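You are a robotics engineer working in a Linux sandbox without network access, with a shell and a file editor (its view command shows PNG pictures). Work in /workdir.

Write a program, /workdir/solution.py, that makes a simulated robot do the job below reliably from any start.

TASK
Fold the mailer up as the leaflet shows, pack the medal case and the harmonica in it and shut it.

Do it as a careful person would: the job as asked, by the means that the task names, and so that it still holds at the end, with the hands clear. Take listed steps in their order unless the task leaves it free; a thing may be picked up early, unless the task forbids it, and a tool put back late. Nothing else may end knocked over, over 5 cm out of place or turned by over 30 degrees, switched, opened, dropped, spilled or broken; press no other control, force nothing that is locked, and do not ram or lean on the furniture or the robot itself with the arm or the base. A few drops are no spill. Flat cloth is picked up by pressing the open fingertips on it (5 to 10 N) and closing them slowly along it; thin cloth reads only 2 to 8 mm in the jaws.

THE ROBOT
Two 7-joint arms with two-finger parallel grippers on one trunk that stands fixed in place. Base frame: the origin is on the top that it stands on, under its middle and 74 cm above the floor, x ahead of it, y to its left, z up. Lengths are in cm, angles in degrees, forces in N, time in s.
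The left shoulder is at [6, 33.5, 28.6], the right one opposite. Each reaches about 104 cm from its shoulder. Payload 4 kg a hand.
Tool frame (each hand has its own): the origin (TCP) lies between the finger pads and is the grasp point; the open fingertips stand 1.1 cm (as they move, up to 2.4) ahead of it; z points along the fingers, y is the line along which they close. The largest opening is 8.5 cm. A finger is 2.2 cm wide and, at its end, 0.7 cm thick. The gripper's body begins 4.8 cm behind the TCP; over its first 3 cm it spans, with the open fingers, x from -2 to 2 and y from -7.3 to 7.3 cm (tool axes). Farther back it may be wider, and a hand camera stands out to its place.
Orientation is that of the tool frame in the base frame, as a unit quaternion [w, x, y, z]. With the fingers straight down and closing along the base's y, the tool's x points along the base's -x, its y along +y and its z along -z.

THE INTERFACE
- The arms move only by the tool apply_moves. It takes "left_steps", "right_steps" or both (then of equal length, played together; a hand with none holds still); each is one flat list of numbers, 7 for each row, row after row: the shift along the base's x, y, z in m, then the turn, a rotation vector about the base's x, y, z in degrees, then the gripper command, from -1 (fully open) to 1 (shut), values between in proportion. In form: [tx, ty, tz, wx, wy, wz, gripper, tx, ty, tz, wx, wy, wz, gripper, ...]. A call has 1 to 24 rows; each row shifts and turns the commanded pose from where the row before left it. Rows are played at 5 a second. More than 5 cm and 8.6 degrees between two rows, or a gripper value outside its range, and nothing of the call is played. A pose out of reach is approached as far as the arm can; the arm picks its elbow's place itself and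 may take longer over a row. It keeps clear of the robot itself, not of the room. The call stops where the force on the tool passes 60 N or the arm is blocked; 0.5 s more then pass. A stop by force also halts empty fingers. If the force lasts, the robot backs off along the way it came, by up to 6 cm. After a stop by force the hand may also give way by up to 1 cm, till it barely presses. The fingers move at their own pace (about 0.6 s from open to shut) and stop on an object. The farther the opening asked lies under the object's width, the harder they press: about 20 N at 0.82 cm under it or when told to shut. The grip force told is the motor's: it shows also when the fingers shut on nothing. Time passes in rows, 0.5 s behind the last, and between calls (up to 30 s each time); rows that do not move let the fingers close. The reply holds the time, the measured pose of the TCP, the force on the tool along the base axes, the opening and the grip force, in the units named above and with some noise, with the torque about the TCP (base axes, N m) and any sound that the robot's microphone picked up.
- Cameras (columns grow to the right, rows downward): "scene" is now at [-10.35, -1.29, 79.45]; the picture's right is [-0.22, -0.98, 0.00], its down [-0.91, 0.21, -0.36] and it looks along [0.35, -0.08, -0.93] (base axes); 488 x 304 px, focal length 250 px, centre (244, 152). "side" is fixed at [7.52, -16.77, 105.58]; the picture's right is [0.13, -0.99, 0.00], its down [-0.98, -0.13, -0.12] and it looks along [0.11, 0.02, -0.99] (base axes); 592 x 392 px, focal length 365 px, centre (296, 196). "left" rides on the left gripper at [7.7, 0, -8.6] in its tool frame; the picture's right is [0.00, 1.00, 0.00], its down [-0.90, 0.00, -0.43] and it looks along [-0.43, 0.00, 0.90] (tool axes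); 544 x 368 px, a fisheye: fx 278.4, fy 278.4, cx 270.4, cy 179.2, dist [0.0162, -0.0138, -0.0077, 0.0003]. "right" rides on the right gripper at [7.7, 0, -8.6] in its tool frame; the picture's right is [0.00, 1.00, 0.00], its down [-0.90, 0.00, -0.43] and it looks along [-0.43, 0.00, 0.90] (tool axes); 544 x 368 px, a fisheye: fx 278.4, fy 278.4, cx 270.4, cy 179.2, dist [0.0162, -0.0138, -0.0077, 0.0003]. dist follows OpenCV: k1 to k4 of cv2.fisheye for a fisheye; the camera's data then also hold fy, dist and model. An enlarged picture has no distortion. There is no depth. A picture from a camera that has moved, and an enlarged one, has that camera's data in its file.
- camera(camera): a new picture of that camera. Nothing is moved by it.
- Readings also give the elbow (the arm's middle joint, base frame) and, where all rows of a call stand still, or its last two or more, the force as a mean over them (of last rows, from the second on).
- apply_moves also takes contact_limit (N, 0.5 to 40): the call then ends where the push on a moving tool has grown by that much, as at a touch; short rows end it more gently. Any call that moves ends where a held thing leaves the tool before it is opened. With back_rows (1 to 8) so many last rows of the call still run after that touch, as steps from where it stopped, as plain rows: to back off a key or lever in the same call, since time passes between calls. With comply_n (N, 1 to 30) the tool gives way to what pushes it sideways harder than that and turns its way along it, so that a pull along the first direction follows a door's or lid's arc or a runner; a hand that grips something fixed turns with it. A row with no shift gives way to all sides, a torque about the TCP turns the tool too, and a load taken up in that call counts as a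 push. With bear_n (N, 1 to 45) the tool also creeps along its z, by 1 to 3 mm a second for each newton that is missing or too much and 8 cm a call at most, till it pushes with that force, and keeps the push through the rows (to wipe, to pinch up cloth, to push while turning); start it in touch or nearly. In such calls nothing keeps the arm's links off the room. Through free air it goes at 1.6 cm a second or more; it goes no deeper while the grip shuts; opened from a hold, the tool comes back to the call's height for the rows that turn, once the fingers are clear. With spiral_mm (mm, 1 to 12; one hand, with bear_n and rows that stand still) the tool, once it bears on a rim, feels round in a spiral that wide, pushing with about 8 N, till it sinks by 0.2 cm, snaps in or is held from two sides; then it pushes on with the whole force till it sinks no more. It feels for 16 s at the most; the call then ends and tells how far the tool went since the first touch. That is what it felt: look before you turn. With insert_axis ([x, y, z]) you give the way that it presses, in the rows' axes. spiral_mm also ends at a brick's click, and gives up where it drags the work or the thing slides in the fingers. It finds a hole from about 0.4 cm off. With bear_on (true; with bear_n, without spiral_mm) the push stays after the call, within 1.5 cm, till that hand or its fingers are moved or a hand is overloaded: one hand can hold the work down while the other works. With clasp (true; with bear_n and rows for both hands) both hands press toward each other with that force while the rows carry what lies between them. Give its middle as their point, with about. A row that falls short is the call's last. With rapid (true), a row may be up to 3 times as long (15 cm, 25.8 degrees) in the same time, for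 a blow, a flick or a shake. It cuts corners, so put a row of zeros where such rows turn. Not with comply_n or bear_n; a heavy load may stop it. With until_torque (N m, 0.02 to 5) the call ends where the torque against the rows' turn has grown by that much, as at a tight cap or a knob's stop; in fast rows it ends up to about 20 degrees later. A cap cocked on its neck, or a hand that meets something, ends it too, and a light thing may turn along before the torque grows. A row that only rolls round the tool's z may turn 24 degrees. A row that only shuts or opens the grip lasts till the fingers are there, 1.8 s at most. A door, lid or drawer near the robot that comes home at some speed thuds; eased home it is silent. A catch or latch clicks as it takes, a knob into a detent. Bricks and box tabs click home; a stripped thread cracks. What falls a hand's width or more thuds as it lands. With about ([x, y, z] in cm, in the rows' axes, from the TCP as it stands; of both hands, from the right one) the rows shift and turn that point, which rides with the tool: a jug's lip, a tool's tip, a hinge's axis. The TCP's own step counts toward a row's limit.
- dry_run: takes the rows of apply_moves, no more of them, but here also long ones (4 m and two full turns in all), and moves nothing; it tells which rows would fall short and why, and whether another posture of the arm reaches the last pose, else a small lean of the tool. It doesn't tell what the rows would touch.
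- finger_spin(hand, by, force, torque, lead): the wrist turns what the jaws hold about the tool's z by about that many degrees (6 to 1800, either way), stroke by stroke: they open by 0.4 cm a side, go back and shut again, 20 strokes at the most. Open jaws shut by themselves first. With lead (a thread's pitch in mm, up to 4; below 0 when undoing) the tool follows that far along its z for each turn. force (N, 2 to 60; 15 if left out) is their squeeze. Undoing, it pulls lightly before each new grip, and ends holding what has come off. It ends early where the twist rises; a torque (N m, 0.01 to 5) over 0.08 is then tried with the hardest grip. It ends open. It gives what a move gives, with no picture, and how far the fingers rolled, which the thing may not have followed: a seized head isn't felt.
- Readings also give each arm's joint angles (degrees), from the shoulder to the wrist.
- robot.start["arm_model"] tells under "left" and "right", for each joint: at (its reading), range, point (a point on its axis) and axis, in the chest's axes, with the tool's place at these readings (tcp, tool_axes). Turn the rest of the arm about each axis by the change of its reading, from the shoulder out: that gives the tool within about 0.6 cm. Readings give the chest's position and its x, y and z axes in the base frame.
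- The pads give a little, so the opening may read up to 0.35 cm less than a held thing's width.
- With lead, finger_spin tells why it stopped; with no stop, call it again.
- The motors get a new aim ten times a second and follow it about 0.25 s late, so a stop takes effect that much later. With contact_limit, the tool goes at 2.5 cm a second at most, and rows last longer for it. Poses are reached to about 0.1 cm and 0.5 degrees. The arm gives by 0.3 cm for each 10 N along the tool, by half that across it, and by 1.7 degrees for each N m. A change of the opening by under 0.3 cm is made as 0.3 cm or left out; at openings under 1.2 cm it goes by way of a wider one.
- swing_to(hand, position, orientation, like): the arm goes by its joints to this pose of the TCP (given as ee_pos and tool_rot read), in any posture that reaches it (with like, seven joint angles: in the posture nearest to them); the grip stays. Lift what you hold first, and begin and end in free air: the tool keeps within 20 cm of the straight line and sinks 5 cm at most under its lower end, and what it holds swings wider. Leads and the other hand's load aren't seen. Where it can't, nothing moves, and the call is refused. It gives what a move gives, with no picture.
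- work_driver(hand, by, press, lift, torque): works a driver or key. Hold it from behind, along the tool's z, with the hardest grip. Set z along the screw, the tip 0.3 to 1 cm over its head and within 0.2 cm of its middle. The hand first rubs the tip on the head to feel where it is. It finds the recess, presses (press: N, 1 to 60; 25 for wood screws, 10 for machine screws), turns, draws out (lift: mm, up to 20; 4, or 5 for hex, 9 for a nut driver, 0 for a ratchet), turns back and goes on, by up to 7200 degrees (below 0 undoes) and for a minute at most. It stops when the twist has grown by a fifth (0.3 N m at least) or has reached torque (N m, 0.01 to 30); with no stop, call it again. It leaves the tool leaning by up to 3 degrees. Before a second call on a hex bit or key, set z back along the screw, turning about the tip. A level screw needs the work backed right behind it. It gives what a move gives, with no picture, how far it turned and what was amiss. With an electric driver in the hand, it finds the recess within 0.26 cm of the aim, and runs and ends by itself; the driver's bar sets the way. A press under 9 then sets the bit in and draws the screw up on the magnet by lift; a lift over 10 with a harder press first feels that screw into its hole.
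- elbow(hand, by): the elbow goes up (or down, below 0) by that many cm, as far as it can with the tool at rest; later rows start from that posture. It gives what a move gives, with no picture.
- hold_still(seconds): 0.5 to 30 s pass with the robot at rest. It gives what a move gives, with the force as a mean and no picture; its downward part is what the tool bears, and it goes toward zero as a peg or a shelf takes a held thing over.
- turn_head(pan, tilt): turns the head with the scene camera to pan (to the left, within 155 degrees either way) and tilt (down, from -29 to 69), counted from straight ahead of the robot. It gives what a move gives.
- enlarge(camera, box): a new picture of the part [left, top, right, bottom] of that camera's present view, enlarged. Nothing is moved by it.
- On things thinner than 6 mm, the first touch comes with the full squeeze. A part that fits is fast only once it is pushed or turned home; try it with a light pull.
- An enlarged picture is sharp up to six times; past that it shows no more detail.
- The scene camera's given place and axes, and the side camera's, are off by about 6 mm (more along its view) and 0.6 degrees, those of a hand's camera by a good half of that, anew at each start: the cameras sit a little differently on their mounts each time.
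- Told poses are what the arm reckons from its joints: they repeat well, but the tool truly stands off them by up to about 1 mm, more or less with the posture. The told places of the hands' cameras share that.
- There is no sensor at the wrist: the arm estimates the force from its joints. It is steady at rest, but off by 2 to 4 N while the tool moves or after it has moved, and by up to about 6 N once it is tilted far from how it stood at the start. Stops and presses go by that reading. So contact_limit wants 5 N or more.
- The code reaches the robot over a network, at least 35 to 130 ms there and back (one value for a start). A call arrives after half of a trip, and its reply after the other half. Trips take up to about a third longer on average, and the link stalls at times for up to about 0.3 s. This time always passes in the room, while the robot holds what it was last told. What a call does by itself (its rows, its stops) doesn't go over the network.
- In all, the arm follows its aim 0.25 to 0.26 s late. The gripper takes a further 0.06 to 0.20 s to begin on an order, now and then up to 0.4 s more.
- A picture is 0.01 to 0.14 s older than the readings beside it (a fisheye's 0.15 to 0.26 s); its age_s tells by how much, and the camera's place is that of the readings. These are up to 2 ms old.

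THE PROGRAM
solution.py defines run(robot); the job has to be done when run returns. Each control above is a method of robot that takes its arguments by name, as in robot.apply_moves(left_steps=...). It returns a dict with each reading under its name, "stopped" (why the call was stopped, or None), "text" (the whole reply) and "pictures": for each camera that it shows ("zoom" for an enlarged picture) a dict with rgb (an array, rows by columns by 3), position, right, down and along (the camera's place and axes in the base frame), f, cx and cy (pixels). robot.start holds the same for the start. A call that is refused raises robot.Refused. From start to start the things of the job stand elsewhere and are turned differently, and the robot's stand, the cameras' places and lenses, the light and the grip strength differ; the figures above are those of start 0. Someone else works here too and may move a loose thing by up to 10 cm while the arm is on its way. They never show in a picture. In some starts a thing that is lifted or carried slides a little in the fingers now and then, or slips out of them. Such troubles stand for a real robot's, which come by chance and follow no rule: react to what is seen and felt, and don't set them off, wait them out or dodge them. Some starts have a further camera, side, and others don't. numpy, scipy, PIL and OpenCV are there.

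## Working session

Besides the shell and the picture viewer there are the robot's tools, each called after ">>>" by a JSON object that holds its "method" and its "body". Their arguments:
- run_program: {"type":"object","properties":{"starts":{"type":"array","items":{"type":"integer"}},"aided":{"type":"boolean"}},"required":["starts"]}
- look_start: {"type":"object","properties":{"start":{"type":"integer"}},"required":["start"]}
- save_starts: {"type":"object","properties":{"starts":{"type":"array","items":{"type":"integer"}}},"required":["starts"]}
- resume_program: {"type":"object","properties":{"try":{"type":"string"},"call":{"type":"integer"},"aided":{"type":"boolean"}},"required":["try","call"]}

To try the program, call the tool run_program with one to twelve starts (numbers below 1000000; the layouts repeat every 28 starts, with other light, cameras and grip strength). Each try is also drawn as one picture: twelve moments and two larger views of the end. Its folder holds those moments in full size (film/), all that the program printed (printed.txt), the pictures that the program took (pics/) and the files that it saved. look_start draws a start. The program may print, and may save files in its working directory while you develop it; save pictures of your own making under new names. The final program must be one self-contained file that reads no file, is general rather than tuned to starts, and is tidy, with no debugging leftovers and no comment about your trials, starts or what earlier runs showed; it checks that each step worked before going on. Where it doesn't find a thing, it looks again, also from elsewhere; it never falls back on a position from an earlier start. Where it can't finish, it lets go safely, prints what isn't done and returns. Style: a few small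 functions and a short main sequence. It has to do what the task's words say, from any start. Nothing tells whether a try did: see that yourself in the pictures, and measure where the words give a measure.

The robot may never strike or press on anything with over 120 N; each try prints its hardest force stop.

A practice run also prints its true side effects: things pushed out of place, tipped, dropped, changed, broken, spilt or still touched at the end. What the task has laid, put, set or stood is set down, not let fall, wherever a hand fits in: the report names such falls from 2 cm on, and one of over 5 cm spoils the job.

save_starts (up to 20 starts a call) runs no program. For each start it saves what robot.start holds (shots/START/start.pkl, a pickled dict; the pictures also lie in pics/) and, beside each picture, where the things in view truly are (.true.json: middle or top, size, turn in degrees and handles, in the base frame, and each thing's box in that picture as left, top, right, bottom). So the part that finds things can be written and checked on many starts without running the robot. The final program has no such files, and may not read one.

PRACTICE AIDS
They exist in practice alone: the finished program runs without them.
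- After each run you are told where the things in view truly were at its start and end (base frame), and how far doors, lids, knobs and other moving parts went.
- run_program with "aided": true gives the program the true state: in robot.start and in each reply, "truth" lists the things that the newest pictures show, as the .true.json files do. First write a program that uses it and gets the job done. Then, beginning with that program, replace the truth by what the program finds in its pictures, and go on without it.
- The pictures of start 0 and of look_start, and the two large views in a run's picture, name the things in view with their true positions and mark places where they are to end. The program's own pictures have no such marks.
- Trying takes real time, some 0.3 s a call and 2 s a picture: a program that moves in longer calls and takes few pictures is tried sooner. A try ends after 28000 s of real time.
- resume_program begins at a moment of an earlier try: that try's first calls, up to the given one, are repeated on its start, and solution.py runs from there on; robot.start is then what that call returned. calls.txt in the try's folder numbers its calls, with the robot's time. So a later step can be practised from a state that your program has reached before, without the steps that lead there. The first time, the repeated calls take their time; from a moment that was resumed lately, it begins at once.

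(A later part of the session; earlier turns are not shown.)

```bash
cd /workdir && ls && ls dev && cat dev/core.py && cat dev/h.py && cat dev/mk dev/lg dev/mont
```

```text
dev
pics
runs
shots
solution.py
start0
v
cam.py
core.py
e1.py
e10.py
e11.py
e2.py
e3.py
e4.py
e5.py
e6.py
e7.py
e8.py
e9.py
geo.py
h.py
lg
mk
model.py
mont
ortho.py
steps.py
t.py
xlib.py
import numpy as np
from scipy.spatial.transform import Rotation

SIDE = {"left": 1, "right": -1}
OTHER = {"left": "right", "right": "left"}
UP = np.array([0.0, 0.0, 1.0])
OPEN = 8.5


class Trouble(Exception):
    pass


def vec(*a):
    return np.array(a, float)


def spin(deg):
    return Rotation.from_euler("z", deg, degrees=True).as_matrix()


def wrap(deg):
    return (deg + 180) % 360 - 180


def aim(camera, lean_x=0.0, lean_y=0.0):
    """Fingers down, the camera toward that azimuth, the wrist leaning toward x and y."""
    lean = Rotation.from_rotvec([-lean_y, lean_x, 0], degrees=True).as_matrix()
    return lean @ spin(camera) @ np.diag([1.0, -1.0, -1.0])


def tips_ahead(gap):
    return 2.4 - 5.715 * (1 - np.sqrt(1 - ((max(gap, 0) / 2 - 0.62) / 5.715) ** 2))


def shoulder(hand):
    return vec(6, 33.5 * SIDE[hand], 28.6)


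def stretch(hand, tip, rot):
    return np.linalg.norm(tip - 33.0 * rot[:, 2] - shoulder(hand))


class Frame:
    """A place on the table; side -1 mirrors it, so that one path serves both hands."""

    def __init__(self, x, y, yaw, side=1):
        self.x, self.y, self.yaw, self.side = x, y, yaw, side

    def of(self, hand):
        return Frame(self.x, self.y, self.yaw, SIDE[hand])

    def at(self, u, v, z=0.0):
        return vec(self.x, self.y, 0) + spin(self.yaw) @ vec(u, v * self.side, z)

    def beyond(self, u, v, turn=0.0):
        return Frame(*self.at(u, v)[:2], wrap(self.yaw + turn * self.side), self.side)

    def pose(self, u, v, z, camera, lean_u=0.0, lean_v=0.0, gap=0.0):
        return self.at(u, v, z), spin(self.yaw) @ aim(camera * self.side, lean_u, lean_v * self.side), gap


class Arms:
    """Moves the hands along lists of poses: (middle of the fingertips, orientation, opening)."""

    def __init__(self, robot):
        self.robot, self.now = robot, robot.start
        self.gap = {h: robot.start[h + "_finger_gap"] for h in SIDE}
        self.sent = {}
        self.heard = ""

    def call(self, name, **args):
        reply = getattr(self.robot, name)(**args)
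        if "left_ee_pos" in reply:
            self.now = reply
        self.heard += reply["text"]
        return reply

    def tcp(self, hand):
        w, x, y, z = self.now[hand + "_tool_rot"]
        return vec(*self.now[hand + "_ee_pos"]), Rotation.from_quat([x, y, z, w]).as_matrix()

    def pose(self, hand, shift=(0, 0, 0), gap=None):
        place, rot = self.tcp(hand)
        gap = self.gap[hand] if gap is None else gap
        return place + tips_ahead(gap) * rot[:, 2] + shift, rot, gap

    def rows(self, paths, step, turn, go_on):
        last = {h: self.sent[h] if go_on and h in self.sent else self.tcp(h) for h in paths}
        gaps, rows = dict(self.gap), {h: [] for h in paths}
        for poses in zip(*paths.values()):
            legs = {}
            for hand, (tip, rot, gap) in zip(paths, poses):
                place = tip - tips_ahead(gap) * rot[:, 2]
                legs[hand] = (place - last[hand][0], Rotation.from_matrix(rot @ last[hand][1].T).as_rotvec(degrees=True), gap)
                last[hand] = place, rot
            n = int(max(max(np.linalg.norm(d) / step, np.linalg.norm(w) / turn) for d, w, _ in legs.values())) + 1
            for hand, (d, w, gap) in legs.items():
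                grips = np.clip(1 - 2 * np.linspace(gaps[hand], gap, n + 1)[1:] / OPEN, -1, 1)
                rows[hand] += [[*d / n / 100, *w / n, g] for g in grips]
                gaps[hand] = gap
        return rows, last

    def move(self, paths, step=3.5, turn=8.0, go_on=False, **options):
        """True if the whole way was gone."""
        rows, last = self.rows(paths, step, turn, go_on)
        self.sent = {}
        for first in range(0, len(next(iter(rows.values()))), 24):
            part = {h: r[first:first + 24] for h, r in rows.items()}
            reply = self.call("apply_moves", **{h + "_steps": np.ravel(r).tolist() for h, r in part.items()}, **options)
            self.gap.update({h: OPEN * (1 - r[-1][6]) / 2 for h, r in part.items()})
            if reply["stopped"] or "out of reach" in reply["text"]:
                return False
        if "bear_n" not in options:
            self.sent = last
        return True

    def go(self, hand, *poses, **options):
        return self.move({hand: poses}, **options)

    def wait(self, seconds):
        self.call("hold_still", seconds=seconds)

    def press(self, hand, force):
        self.go(hand, *[self.pose(hand)] * 6, bear_n=force, bear_on=True)

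    def camera_azimuth(self, hand, rot):
        """Counted from the middle of the wrist's range, so that no roll passes the joint's end."""
        return wrap(np.degrees(np.arctan2(rot[1, 0] + rot[0, 1], rot[0, 0] - rot[1, 1])) + 65 * SIDE[hand])

    def over(self, hand, pose, height):
        """The way to a pose: up to that height, across, and down."""
        here = self.pose(hand)
        lifted = [(np.append(p[0][:2], max(height, p[0][2])), p[1], p[2]) for p in (here, pose)]
        a, b = (self.camera_azimuth(hand, p[1]) for p in lifted)
        middle = (lifted[0][0] + lifted[1][0]) / 2, aim((a + b) / 2 - 65 * SIDE[hand]), pose[2]
        return [lifted[0], middle, lifted[1], pose]

    def reach(self, hand, pose, height):
        return self.go(hand, *self.over(hand, pose, height), step=4.8, turn=8.5)

    def lift(self, hand):
        self.go(hand, self.pose(hand, 1.5 * UP))

    def rest(self, hand, height=27):
        self.lift(hand)
        home = Frame(0, 0, 0).of(hand).pose(26, 42, 30, -60, gap=self.gap[hand])
        self.reach(hand, home, height)

    def hold(self, hand, pose, height, force=28):
        self.reach(hand, (pose[0] + 0.5 * UP, *pose[1:]), height)
        self.press(hand, force)

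import pickle,sys
def short(n): return ''.join(w[0] if w not in ('lid','left') else {'lid':'D','left':'L'}[w] for w in n.split()[1:]).upper()
LOG=open('log.txt','w')
def log(*a):
    print(*[np.round(x,1) if isinstance(x,(np.ndarray,float)) else x for x in a],file=LOG); LOG.flush()
class Dev(Arms):
    quiet=False
    def __init__(s,robot):
        super().__init__(robot); s.T={}; s.n=0; s.rec=[]; s.take(robot.start)
    def take(s,r):
        s.seen={t['name']:t for t in r.get('truth') or []} or getattr(s,'seen',{})
        s.T.update(s.seen)
    def call(s,name,**k):
        s.n+=1; r=super().call(name,**k); s.take(r)
        if name in('apply_moves','swing_to','hold_still'):
            extra=[l for l in r['text'].split('\n') if l.strip() and not l.startswith(('t:','left_','right_','chest','head pan','stops so far')) and 'joints allow' not in l]
            hs=[h for h in SIDE if h+'_steps' in k or k.get('hand')==h]
            if extra or not s.quiet: log(f"#{s.n} t={r['t']:.0f}",*[f"{h[0]}{np.round(s.pose(h,gap=r[h+'_finger_gap'])[0],1).tolist()} F{[round(x) for x in r[h+'_wrist_force']]} g{r[h+'_finger_gap']:.1f} j4,6,7={[round(r[h+'_joint angles'][i]) for i in (3,5,6)]}" for h in hs],*[e.replace('out of reach, approached as far as the arm can','OOR').replace('the force on the tool changed by as much as was asked; the commanded pose now lies on the row','touch')[:120] for e in extra])
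        return r
    def move(s,paths,**k):
        for h,ps in paths.items():
            m=min(stretch(h,p[0],p[1]) for p in ps)
            if m<25.5: log('  ! stretch',h,m)
        return super().move(paths,**k)
    def snap(s,tag='',cam='side',zoom=None,w=80):
        if zoom is not None:
            p=s.robot.start['pictures'].get(cam) or s.call('camera',camera=cam)['pictures'][cam]; d=np.array(zoom)-p['position']
            u,v=p['cx']+p['f']*d@p['right']/(d@p['along']),p['cy']+p['f']*d@p['down']/(d@p['along'])
            r=s.call('enlarge',camera=cam,box=[int(u-w),int(v-w*.66),int(u+w),int(v+w*.66)])
        else: r=s.call('camera',camera=cam)
        if cam=='side' and zoom is None:
            seen=dict(s.seen); s.call('camera',camera='scene'); s.seen.update(seen)
        m=s.T.get('mailer')
        log(f'#{s.n} SNAP',tag,m and (m['centre'],wrap(m['yaw']+90),m['tilt']),' '.join(f"{short(n)}={t['now']:.0f}" for n,t in sorted(s.seen.items()) if 'now' in t and n.startswith('mailer') and abs(t['now'])>1.5))
        s.rec.append(dict(n=s.n,tag=tag,T=dict(s.seen),pics=r.get('pictures'),now={k:v for k,v in s.now.items() if k not in('pictures','truth')}))
        pickle.dump(s.rec,open('rec.pkl','wb'))
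        return r
    def box(s):
        m=s.T['mailer']; return Frame(*m['centre'][:2],wrap(m['yaw']+90))
#!/bin/sh
cd /workdir/dev; f=""; for a in "$@"; do f="$f $a.py"; done; cat core.py h.py $f > /workdir/solution.py
#!/bin/sh
d=$(ls -d /workdir/runs/* | sort -V | tail -1); cat $d/log.txt
#!/usr/bin/env python3
"""mont [-r run] [-w width] [-c cols] patterns...  -> v/a.png"""
import sys,glob,cv2,numpy as np,argparse,os
ap=argparse.ArgumentParser(); ap.add_argument('-r'); ap.add_argument('-w',type=int,default=600); ap.add_argument('-c',type=int,default=2); ap.add_argument('p',nargs='*')
a=ap.parse_args()
d=sorted(glob.glob('/workdir/runs/*'),key=lambda x:int(os.path.basename(x).split('_')[0]))[-1] if not a.r else glob.glob(f'/workdir/runs/{int(a.r):03d}_*')[0]
fs=[]
for p in a.p or ['']:
    if '/' in p: fs+=sorted(glob.glob(p))
    else: fs+=[f for f in sorted(glob.glob(f'{d}/pics/*{p}*.png')) if p or not os.path.basename(f).startswith('000')]
h=int(a.w*.66); ims=[]
for f in fs:
    im=cv2.resize(cv2.imread(f),(a.w,h),interpolation=cv2.INTER_CUBIC); cv2.putText(im,os.path.basename(f)[:-4],(4,14),0,.5,(0,255,255),1); ims.append(im)
while len(ims)%a.c: ims.append(np.zeros_like(ims[0]))
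cv2.imwrite('/workdir/v/a.png',np.vstack([np.hstack(ims[i:i+a.c]) for i in range(0,len(ims),a.c)]))
print(d,len(fs))
```

```bash
cd /workdir && cat dev/steps.py && cat dev/t.py && cat dev/model.py
```

```text
HALF_U, HALF_V, WALL, CARD = 5.65, 9.33, 6.27, 0.3
LID, TUCK = 10.96, 5.66


def own_side(box, hand):
    """The box's frame with v toward the side of the table that this hand comes from."""
    return Frame(box.x, box.y, box.yaw, SIDE[hand] * (1 if abs(box.yaw) < 90 else -1))


def polar(r, deg):
    return r * np.cos(np.radians(deg)), r * np.sin(np.radians(deg))


def by_finger(pose, other_toward):
    """The pose that puts one finger's tip, not the middle, at the place; the other finger lies toward that point."""
    tip, rot, gap = pose
    return tip + np.sign(rot[:, 1] @ (other_toward - tip)) * gap / 2 * rot[:, 1], rot, gap


def handle_pose(box, gap=0.0, deg=90):
    out, up = polar(2.75, deg)
    return box.pose(-HALF_U - out, 5.5, up + 0.15, -90, deg - 90, gap=gap)


def lift_front_wall(arms, box, hand):
    """Raise the flat front wall with one pad and end pinching it."""
    f = own_side(box, hand)
    arms.hold(OTHER[hand], f.pose(2, -4.1, CARD, 0, gap=OPEN), 12, 38)

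    def edge(deg, bite, lag=0.0, lean=-6, gap=4):
        out, up = polar(WALL - bite, deg)
        return by_finger(f.pose(-HALF_U - out, 5.5, up - lag, -90, lean, gap=gap), f.at(0, 0))

    arms.reach(hand, edge(0, -0.8), 10)
    arms.go(hand, *[edge(a, 1.1) for a in (0, 0, 0, 0, 1, 2, 4, 6, *range(9, 40, 3))], step=0.6, go_on=True)
    arms.snap('45', cam=hand)
    arms.go(hand, edge(39, -0.8), edge(28, -0.8), edge(17, -0.8, 1.4), step=1, go_on=True)
    arms.snap('17', cam=hand)
    push = [edge(a, np.interp(a, (20, 60), (0.4, 0)), np.interp(a, (50, 88), (1.3, 3.37)), np.interp(a, (30, 70), (-6, 0)), np.interp(a, (50, 88), (4, 2)))
            for a in (17, 20, *range(23, 89, 5))]
    arms.go(hand, *push, handle_pose(f, 0.3), handle_pose(f), handle_pose(f), handle_pose(f), step=0.6, go_on=True)
    return f


def carry(arms, hand, frames):
    return arms.go(hand, *[handle_pose(f) for f in frames], step=1.5, turn=5, go_on=True)


def turn_frames(f, hand, x_end, yaw_end):
    start = f.at(-HALF_U, 0)
    total = (SIDE[hand] * (yaw_end - f.yaw)) % 360
    frames = []
    for done in np.linspace(0, total, 30):
        yaw = f.yaw + SIDE[hand] * done
        side_on = total - 90 + abs(yaw_end)
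        x = np.interp(done, (0, side_on, total), (start[0], 22, x_end - HALF_U))
        y = np.interp(done, (0, side_on), (start[1], 0))
        du, dv = polar(HALF_U, yaw)
        frames.append(Frame(x + du, y + dv, wrap(yaw), f.side))
    return frames


def crease_front_wall(arms, hand, f):
    """Fold the pinched front wall far past upright, so that it stays up when it springs back."""
    arms.go(hand, *[handle_pose(f, 0, a) for a in (105, 120, 135, 145)], step=1, turn=6, go_on=True)
    arms.wait(8)
    arms.go(hand, *[handle_pose(f, 0, a) for a in (135, 120, 105, 86)], step=1, turn=6, go_on=True)
    let_go_of_wall(arms, hand, f)


def let_go_of_wall(arms, hand, f):
    arms.go(hand, *[handle_pose(f, 3.5, 86)] * 3, raised(handle_pose(f, 3.5, 86), 6), go_on=True)


def raised(pose, by):
    return pose[0] + by * UP, *pose[1:]


def behind_lid(f, deg, r, lag=0.0, lean=0.0):
    out, up = polar(r, deg)
    return f.pose(HALF_U + out + 1.1, 0, up - lag, 0, lean)


def crease_back_wall(arms, hand, box):
    f = box.of(hand)
    arms.hold(OTHER[hand], f.pose(0, -19.5, CARD, -90, gap=6), 9, 30)
    arms.reach(hand, behind_lid(f, 0, 24.2, 1.8), 12)
    arms.go(hand, *[behind_lid(f, a, 22.5, 1.8) for a in range(0, 121, 4)], behind_lid(f, 122, 16), behind_lid(f, 122, 7.5),
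            behind_lid(f, 135, 6.6), behind_lid(f, 144, 6), step=1.6, go_on=True)
    arms.snap('over')
    arms.wait(8)
    arms.go(hand, behind_lid(f, 120, 7.5), behind_lid(f, 100, 8, 0, 20), behind_lid(f, 80, 10, 0, 35), behind_lid(f, 65, 14, 0, 30),
            behind_lid(f, 65, 28, 0, 10), step=2, go_on=True)


def hold_flap(arms, hand, box):
    arms.hold(hand, box.of(hand).pose(-1.5, 17.8, CARD, 0, 22, gap=6.5), 12, 35)


def ear_pose(f, end, deg, clear=0.0):
    """A shut finger low behind the tip of the front (end -1) or back (end 1) ear; at the back the hand leans round the lid's wing."""
    along, across = polar(1, deg)
    u = 5.8 - 4.1 * across + (0.15 + clear) * along + np.interp(deg, (80, 100), (0.9, -0.9))
    v = 9 + 4.1 * along + (0.15 + clear) * across + 1.1
    return f.pose(end * u, v, *((1.6, 90, 0, np.interp(deg, (0, 100), (30, 42))) if end > 0 else (1.8, 90)))


def fold_ears(arms, hand, box):
    f = box.of(hand)
    for end in (1, -1):
        start = ear_pose(f, end, 0, 1.5)
        outside = start[0] + f.at(0, 4) - f.at(0, 0), *start[1:]
        arms.reach(hand, outside, 12)
        arms.go(hand, start, *[ear_pose(f, end, a) for a in range(0, 31, 10)], step=1, turn=5, go_on=True)
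        arms.snap('ear30')
        arms.go(hand, *[ear_pose(f, end, a) for a in range(40, 61, 10)], step=1, turn=5, go_on=True)
        arms.snap('ear60')
        arms.go(hand, *[ear_pose(f, end, a) for a in range(70, 111, 10)], step=1, turn=5, go_on=True)
        arms.snap('ear110')
        arms.wait(8)
        arms.go(hand, ear_pose(f, end, 90), ear_pose(f, end, 90, 7), step=1.5, go_on=True)
        arms.snap('ear')


def edge_pose(crease, length, deg, lag=0.0, lean=6.0, gap=4.0):
    """The outer pad at the edge of a flap that stands at deg; the crease's frame points out along the flat flap."""
    out, up = polar(length, deg)
    return by_finger(crease.pose(out, 0, up - lag, 90, lean, gap=gap), crease.at(-20, 0))


def prise(arms, hand, crease, bite=1.1):
    """Drag a flat flap's edge up with the pad, let it spring back, and set the pad's face against it."""
    arms.reach(hand, edge_pose(crease, WALL + 0.8, 0), 10)
    arms.go(hand, *[edge_pose(crease, WALL - bite, a) for a in (0, 0, 0, 0, 1, 2, 4, 6, *range(9, 40, 3))], step=0.6, go_on=True)
    arms.snap('p1')
    arms.go(hand, edge_pose(crease, WALL + 0.8, 39), edge_pose(crease, WALL + 0.8, 28), edge_pose(crease, WALL + 0.8, 17, 1.4), step=1, go_on=True)
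    arms.snap('p2')
    arms.go(hand, *[edge_pose(crease, WALL - 0.4, a, 1.3) for a in (17, 17, 20, *range(25, 46, 5))], step=0.6, go_on=True)
    arms.snap('p3')


def roll_pose(f, inner, outer, z):
    """The two pads at these distances from the box's middle."""
    return f.pose(-0.3, (inner + outer) / 2, z, 180, -5, gap=outer - inner)


def over_top(f, deg, outer, reach=4.0):
    """The inner finger on the inner wall, when that has been rolled by deg from upright."""
    (up, back), (rise, fall) = polar(0.68, deg / 2), polar(1, deg)
    v, z = HALF_V - back - reach * fall + 0.15 * rise, 6.45 + up + reach * rise + 0.15 * fall
    return roll_pose(f, v + np.interp(deg, (80, 100), (0.7, 0)), outer, z)


def roll_side(arms, hand, box):
    f = box.of(hand)
    crease = f.beyond(0, HALF_V, 90)
    prise(arms, hand, f.beyond(0, 16.03, 90))
    for part in (range(25, 51, 5), range(55, 71, 5), range(75, 91, 5)):
        arms.go(hand, *[edge_pose(crease, 11.8, a, 1.5) for a in part], step=1.2, go_on=True)
        arms.snap(f'up {part[-1]}')

    def behind(deg, clear=0.0):
        out, up = polar(12.2, deg)
        return roll_pose(f, HALF_V + out + 1.25 + clear, HALF_V + out + 5.25 + clear, up - 1.8)

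    arms.go(hand, *[edge_pose(crease, 12.4, a, 1.5) for a in (75, 60, 45)], edge_pose(crease, 15, 42), edge_pose(crease, 17.5, 52),
            raised(behind(40, 1.5), 7), behind(40, 1.5), step=2.5, go_on=True)
    arms.snap('switched')
    arms.go(hand, *[behind(a) for a in range(40, 91, 5)], step=1.2, go_on=True)
    arms.snap('90')
    for part in (((35, 12), (50, 11.5), (65, 11.5)), ((80, 11.5), (95, 11.5), (110, 11.3)), ((125, 10), (140, 9.6), (150, 9.55)), ((160, 9.5), (170, 9.5)), ((180, 9.45),)):
        arms.go(hand, *[over_top(f, *p) for p in part], step=0.6, go_on=True)
        arms.snap(str(part[-1]))
    arms.go(hand, *[roll_pose(f, 8.95, 9.05, 2.45)] * 4, go_on=True)
    arms.snap('pinched')
    arms.go(hand, *[roll_pose(f, 7.5, 10.5, 2.45)] * 3, go_on=True)
    arms.snap('open')
def run(robot):
    s=Dev(robot); s.gap.update(left=6.5); b=Frame(24.2,7.0,13); s.quiet=False
    roll_side(s,'right',b)


def mirrored(half):
    return [*half, *[(u, -v) for u, v in half[::-1]]]


def blank():
    """Each panel's parent, crease (a point on it and the way that the panel lies from it) and outline, all laid flat."""
    panels = {
        "floor": (None, (0, 0), (1, 0), mirrored([(-5.65, 9.33), (5.65, 9.33)])),
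        "front": ("floor", (-5.65, 0), (-1, 0), mirrored([(-11.92, 9), (-5.65, 9)])),
        "back": ("floor", (5.65, 0), (1, 0), mirrored([(5.65, 9), (11.93, 9)])),
        "lid": ("back", (11.93, 0), (1, 0), mirrored([(11.93, 8.3), (22.89, 8.3)])),
        "tuck": ("lid", (22.89, 0), (1, 0), mirrored([(22.89, 7.7), (26.8, 7.5), (27.95, 6.95), (28.5, 5.7)])),
    }
    ear = [(6, 9), (6, 14.1), (10.2, 14.1), (11.6, 11.7), (11.6, 9)]
    sides = {
        "front ear": ("front", 9, [(-u, v) for u, v in ear]),
        "back ear": ("back", 9, ear),
        "outer": ("floor", 9.33, [(-5.65, 9.33), (-5.65, 15.63), (5.65, 15.63), (5.65, 9.33)]),
        "top": ("outer", 15.63, [(-5.5, 15.63), (-5.5, 16.31), (5.5, 16.31), (5.5, 15.63)]),
        "inner": ("top", 16.31, [(-5.35, 16.31), (-4.95, 22.3), (4.95, 22.3), (5.35, 16.31)]),
        "wing": ("lid", 8.2, [(12, 8.2), (12.7, 10.1), (14.2, 11.8), (16.8, 13.45), (20.2, 13.45), (22.1, 8.2)]),
    }
    for side, sign in SIDE.items():
        for name, (parent, crease, outline) in sides.items():
            parent = parent if parent in panels else f"{side} {parent}"
            panels[f"{side} {name}"] = parent, (0, sign * crease), (0, sign), [(u, sign * v) for u, v in outline]
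    return panels


PANELS = blank()


def folded(box, angles):
    """The corners of every panel in the base frame, with the creases at these angles."""
    placed, corners = {None: (spin(box.yaw), box.at(0, 0, 0.15))}, {}
    for name, (parent, point, way, outline) in PANELS.items():
        turn = Rotation.from_rotvec(angles.get(name, 0) * vec(way[1], -way[0], 0), degrees=True).as_matrix()
        rot, place = placed[parent]
        placed[name] = rot @ turn, place + rot @ (vec(*point, 0) - turn @ vec(*point, 0))
        corners[name] = np.array(outline) @ placed[name][0][:, :2].T + placed[name][1]
    return corners
```

```bash
cd /workdir && cat dev/geo.py && cat dev/cam.py && cat dev/e11.py | head -40
```

```text
"""offline clearance checks"""
import numpy as np
exec(open('/workdir/dev/core.py').read()); exec(open('/workdir/dev/model.py').read())
def _box(x0,x1,y0,y1,z0,z1,d=.45):
    g=np.stack(np.meshgrid(*[np.linspace(a,b,max(2,int(abs(b-a)/d)+1)) for a,b in((x0,x1),(y0,y1),(z0,z1))],indexing='ij'),-1)
    m=np.ones(g.shape[:3],bool); m[1:-1,1:-1,1:-1]=False; return g[m]
def _cyl(r,z0,z1):
    a,z=np.meshgrid(np.linspace(0,6.283,40),np.arange(z0,z1,.6)); return np.stack([r*np.cos(a),r*np.sin(a),z],-1).reshape(-1,3)
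_c={}
def hand(gap):
    gap=round(gap,1)
    if gap in _c: return _c[gap]
    t=tips_ahead(gap); h=gap/2; P={}
    fin=[_box(-1.1,1.1,h,h+.7,t-3.7,t,.35),_box(-1.1,1.1,h+.7,h+1.25,t-3.7,t-.9,.35)]
    link=[]
    for z in np.arange(t-3.7,-10,-.4):
        yo=np.interp(-z,[3.7-t,4.6-t,6.3,7.5,10],[h+1.6,h+3,6.3+1.1*gap/8.5,6.3+1.1*gap/8.5,3.75]); yi=np.interp(-z,[3.7-t,4.8],[h,min(h,1)]) if z>-4.8 else 0
        link.append(_box(-2,2,yi,yo,z,z+.01))
    m=lambda L:np.vstack(L+[p*[1,-1,1] for p in L])
    P=dict(finger=m(fin),link=m(link),base=np.vstack([_cyl(3.75,-15,-8),_cyl(4.6,-31,-15)]),block=_box(-5.6,-3,-2.2,2.2,-12,-8),cam=np.vstack([_box(3,9.7,-2.2,2.2,-12,-8.3),_box(3,7.3,-4.6,4.6,-17.8,-15)]))
    _c[gap]={k:v-[0,0,t] for k,v in P.items()}; return _c[gap]
def pts(pose): return {k:pose[0]+v@pose[1].T for k,v in hand(pose[2]).items()}
def dist(P,poly):
    n=np.cross(poly[1]-poly[0],poly[2]-poly[1]); n/=np.linalg.norm(n); h=(P-poly[0])@n
    inside=np.ones(len(P),bool); best=np.full(len(P),1e9)
    for a,b in zip(poly,np.roll(poly,-1,0)):
        e=b-a; inside&=(P-a)@np.cross(n,e)>=0; t=np.clip((P-a)@e/(e@e),0,1); best=np.minimum(best,np.linalg.norm(P-a-t[:,None]*e,axis=1))
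    return np.where(inside,abs(h),best).min()-.15
def near(pose,C,lim=.7,skip=()):
    out=[]
    for k,P in pts(pose).items():
        if P[:,2].min()<lim-.5 and k!='finger': out.append(f'{k}/table {P[:,2].min():.1f}')
        d=np.hypot(P[:,0],P[:,1]).min()-5.5
        if d<lim+.5: out.append(f'{k}/POST {d:.1f}')
        for n,poly in C.items():
            if (k,n) in skip or n in skip: continue
            d=dist(P,poly)
            if d<lim: out.append(f'{k}/{n} {d:.1f}')
    return out
def hands(a,b):
    from scipy.spatial import cKDTree
    A=np.vstack(list(pts(a).values())); B=np.vstack(list(pts(b).values())); return cKDTree(A).query(B)[0].min()
def j6(h,pose):
    """rough range of joint 6 over elbow swivel, and j4"""
    w=pose[0]-33.3*pose[1][:,2]; s=shoulder(h); d=np.linalg.norm(w-s); a,b=42.08,31.43
    if d>a+b: return 'far'
    e=(w-s)/d; x=(a*a-b*b+d*d)/(2*d); r=np.sqrt(max(a*a-x*x,0)); up=UP-e*e[2]; up/=np.linalg.norm(up)
    f=(w-(s+x*e+r*up))/b; return round(d),round(np.degrees(np.arccos(f@pose[1][:,2])))
import numpy as np,cv2
def project(p,X):
    d=np.asarray(X,float)-p['position']; x,y,z=d@np.array(p['right']),d@np.array(p['down']),d@np.array(p['along'])
    if p.get('model')=='fisheye' or p.get('dist') is not None and len(p['dist'])==4:
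        r=np.hypot(x,y)+1e-9; t=np.arctan2(r,z); k=p['dist']; td=t*(1+k[0]*t**2+k[1]*t**4+k[2]*t**6+k[3]*t**8)
        return np.stack([p['cx']+p['f']*td*x/r,p['cy']+p.get('fy',p['f'])*td*y/r],-1)
    return np.stack([p['cx']+p['f']*x/z,p['cy']+p['f']*y/z],-1)
def rect(p,x,y,yaw,S=14,u=(-15,31),v=(-25,25),z=.3):
    V,U=np.meshgrid(np.arange(v[1],v[0],-1/S),np.arange(u[1],u[0],-1/S)); c,s=np.cos(np.radians(yaw)),np.sin(np.radians(yaw))
    q=project(p,np.dstack([x+c*U-s*V,y+s*U+c*V,0*U+z])).astype('f')
    return cv2.remap(np.ascontiguousarray(p['rgb'][:,:,::-1]),q[...,0],q[...,1],cv2.INTER_CUBIC)
def start(s):
    s.move({h:[s.pose(h,(0,0,5))] for h in SIDE})
    for h in SIDE:
        p,R,g=Frame(0,0,0).of(h).pose(26,42,30,-60); q=Rotation.from_matrix(R).as_quat()
        s.call('swing_to',hand=h,position=p.tolist(),orientation=[q[3],q[0],q[1],q[2]],like=[-30,-5,0,116,0,70,90])
def run(robot):
    s=Dev(robot); start(s); s.snap('home')
    b=s.box(); f=lift_front_wall(s,b,'right'); s.snap('pinched',zoom=b.at(0,0),w=110)
    if s.now['right_finger_gap']<0.1 or s.now['right_finger_gap']>0.6: return
    sent=s.sent; s.rest('left',15); 
    fr=turn_frames(f,'right',20,15); log([(round(x.x),round(x.y),round(x.yaw)) for x in fr[::6]],fr[-1].x,fr[-1].y)
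    carry(s,'right',fr[:15]); s.snap('half'); carry(s,'right',fr[15:]); s.snap('turned'); log(s.T['mailer tuck flap'])
    f=fr[-1].of('left'); v=3
    s.reach('left',lid_pose(f,v,0,1.5,1.5),12); s.snap('ready')
    s.go('left',lid_pose(f,v,0,0,1.5),*[lid_pose(f,v,a,0,1.5*max(0,1-a/30)) for a in range(3,58,3)],step=1.5,go_on=True); s.snap('57')
    for a0,a1 in ((57,67),(67,80),(80,95)):
        s.go('left',*[lid_pose(f,v,a) for a in np.linspace(a0,a1,6)[1:]],step=1.5,go_on=True); s.snap(f'{a1}')
    s.go('left',*[lid_pose(f,v,a) for a in np.linspace(95,30,14)[1:]],lid_pose(f,v,30,4),step=2,go_on=True); s.snap('released')
    s.rest('left'); s.go('right',s.pose('right',gap=5),s.pose('right',gap=5),s.pose('right',(0,0,8),gap=5)); s.rest('right'); s.snap('free')
```

```bash
cd /workdir && dev/lg; ls runs | tail -5; ls runs/033*/pics runs/033*/film; cat runs/033*/printed.txt | tail -20
```

```text
#1 t=156 r[27.7, -12.6, 10.0] F[-2, 2, 2] g4.1 j4,6,7=[130, 32, 42]
#2 t=160 r[28.9, -13.5, 0.3] F[-3, 0, 6] g4.1 j4,6,7=[135, 14, 109]
#3 t=164 r[28.3, -11.7, 3.6] F[2, -18, 10] g4.2 j4,6,7=[132, 25, 110]
#5 SNAP p1 ([24.1, 7.0, 0.2], 13.0, 0) LBE=-5 RBE=60 RFE=54 RIW=21 RWT=12
#6 t=167 r[28.8, -13.3, 0.8] F[-1, 0, 2] g3.9 j4,6,7=[135, 16, 109]
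#8 SNAP p2 ([24.1, 7.0, 0.2], 13.0, 0) LBE=-5 RBE=60 RFE=54 RIW=5
#9 t=170 r[28.5, -11.8, 3.2] F[5, -17, 8] g4.3 j4,6,7=[132, 24, 110]
#11 SNAP p3 ([24.1, 7.0, 0.2], 13.0, 0) LBE=-5 RBE=60 RFE=54 RIW=23 RWT=7
#12 t=172 r[27.6, -7.6, 7.8] F[-1, -1, 1] g4.0 j4,6,7=[127, 32, 114]
#14 SNAP up 50 ([24.1, 7.0, 0.2], 13.0, 0) LBE=-5 RBE=60 RFE=54 RIW=19
#15 t=174 r[26.8, -4.1, 9.7] F[-1, 0, 1] g4.0 j4,6,7=[122, 37, 112]
#17 SNAP up 70 ([24.1, 7.0, 0.2], 13.0, 0) LBE=-5 D=11 RBE=60 RFE=54 RIW=19
#18 t=175 r[25.8, -0.2, 10.5] F[0, -1, 2] g4.0 j4,6,7=[117, 40, 108]
#20 SNAP up 90 ([24.1, 7.0, 0.2], 13.0, 0) BW=81 FW=85 LBE=-5 D=11 RFE=54
#21 t=179 r[29.2, -15.9, 6.0] F[1, 2, 1] g4.0 j4,6,7=[137, 26, 106]
#23 SNAP switched ([24.1, 7.0, 0.2], 13.0, 0) FW=85 LBE=-5 RBE=60 RFE=54 RIW=19
#24 t=182 r[26.8, -5.3, 10.3] F[1, -1, 2] g4.0 j4,6,7=[123, 41, 101]
#26 SNAP 90 ([24.1, 7.0, 0.2], 13.0, 0) LBE=-5 D=11 RBE=60 RFE=54 RIW=19
#27 t=185 r[25.9, -1.7, 8.8] F[0, 1, 3] g5.4 j4,6,7=[119, 41, 94]
#29 SNAP (65, 11.5) ([24.1, 7.0, 0.2], 13.0, 0) BW=81 FW=85 LBE=-5 D=11 RFE=54
#30 t=188 r[25.8, -1.0, 5.6] F[1, 2, 2] g6.2 j4,6,7=[120, 37, 88]
#32 SNAP (110, 11.3) ([24.1, 7.0, 0.2], 13.0, 0) BW=81 FW=85 LBE=-5 D=11 RFE=54
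#33 t=189 r[25.7, -0.9, 3.2] F[1, 2, 3] g3.0 j4,6,7=[121, 34, 85]
#35 SNAP (150, 9.55) ([24.1, 7.0, 0.2], 13.0, 0) BW=81 FW=85 LBE=-5 RFE=54 RIW=19
#36 t=190 r[25.9, -1.5, 2.5] F[-1, 2, 1] g1.7 j4,6,7=[122, 32, 84]
#38 SNAP (170, 9.5) ([24.1, 7.0, 0.2], 13.0, 0) BW=81 FW=85 LBE=-5 RFE=54 RIW=19
#39 t=192 r[25.9, -1.8, 2.4] F[0, 3, -1] g1.0 j4,6,7=[123, 32, 84]
#41 SNAP (180, 9.45) ([24.1, 7.0, 0.2], 13.0, 0) BW=81 FW=85 LBE=-5 RFE=54 RIW=19
#42 t=194 r[25.9, -1.8, 2.4] F[0, 3, -1] g0.0 j4,6,7=[123, 32, 84]
#44 SNAP pinched ([24.1, 7.0, 0.2], 13.0, 0) BW=81 FW=85 LBE=-5 RFE=54 RIW=19
#45 t=195 r[25.9, -1.8, 2.4] F[0, 2, -1] g3.0 j4,6,7=[123, 32, 84]
#47 SNAP open ([24.1, 7.0, 0.2], 13.0, 0) BW=81 FW=85 LBE=-5 RFE=54 RIW=19
029_start19
030_start19
031_start19
032_start19
033_start19
runs/033_start19/film:
00_151s.png
01_160s.png
02_165s.png
03_170s.png
04_174s.png
05_175s.png
06_183s.png
07_185s.png
08_189s.png
09_192s.png
10_194s.png
11_195s.png

runs/033_start19/pics:
091_scene.json
091_scene.png
096_side.json
096_side.png
097_scene.json
097_scene.png
099_side.json
099_side.png
100_scene.json
100_scene.png
102_side.json
102_side.png
103_scene.json
103_scene.png
105_side.json
105_side.png
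106_scene.json
106_scene.png
108_side.json
108_side.png
109_scene.json
109_scene.png
111_side.json
111_side.png
112_scene.json
112_scene.png
114_side.json
114_side.png
115_scene.json
115_scene.png
117_side.json
117_side.png
118_scene.json
118_scene.png
120_side.json
120_side.png
121_scene.json
121_scene.png
123_side.json
123_side.png
124_scene.json
124_scene.png
126_side.json
126_side.png
127_scene.json
127_scene.png
129_side.json
129_side.png
130_scene.json
130_scene.png
132_side.json
132_side.png
133_scene.json
133_scene.png
135_side.json
135_side.png
136_scene.json
136_scene.png
138_side.json
138_side.png
139_scene.json
139_scene.png
```

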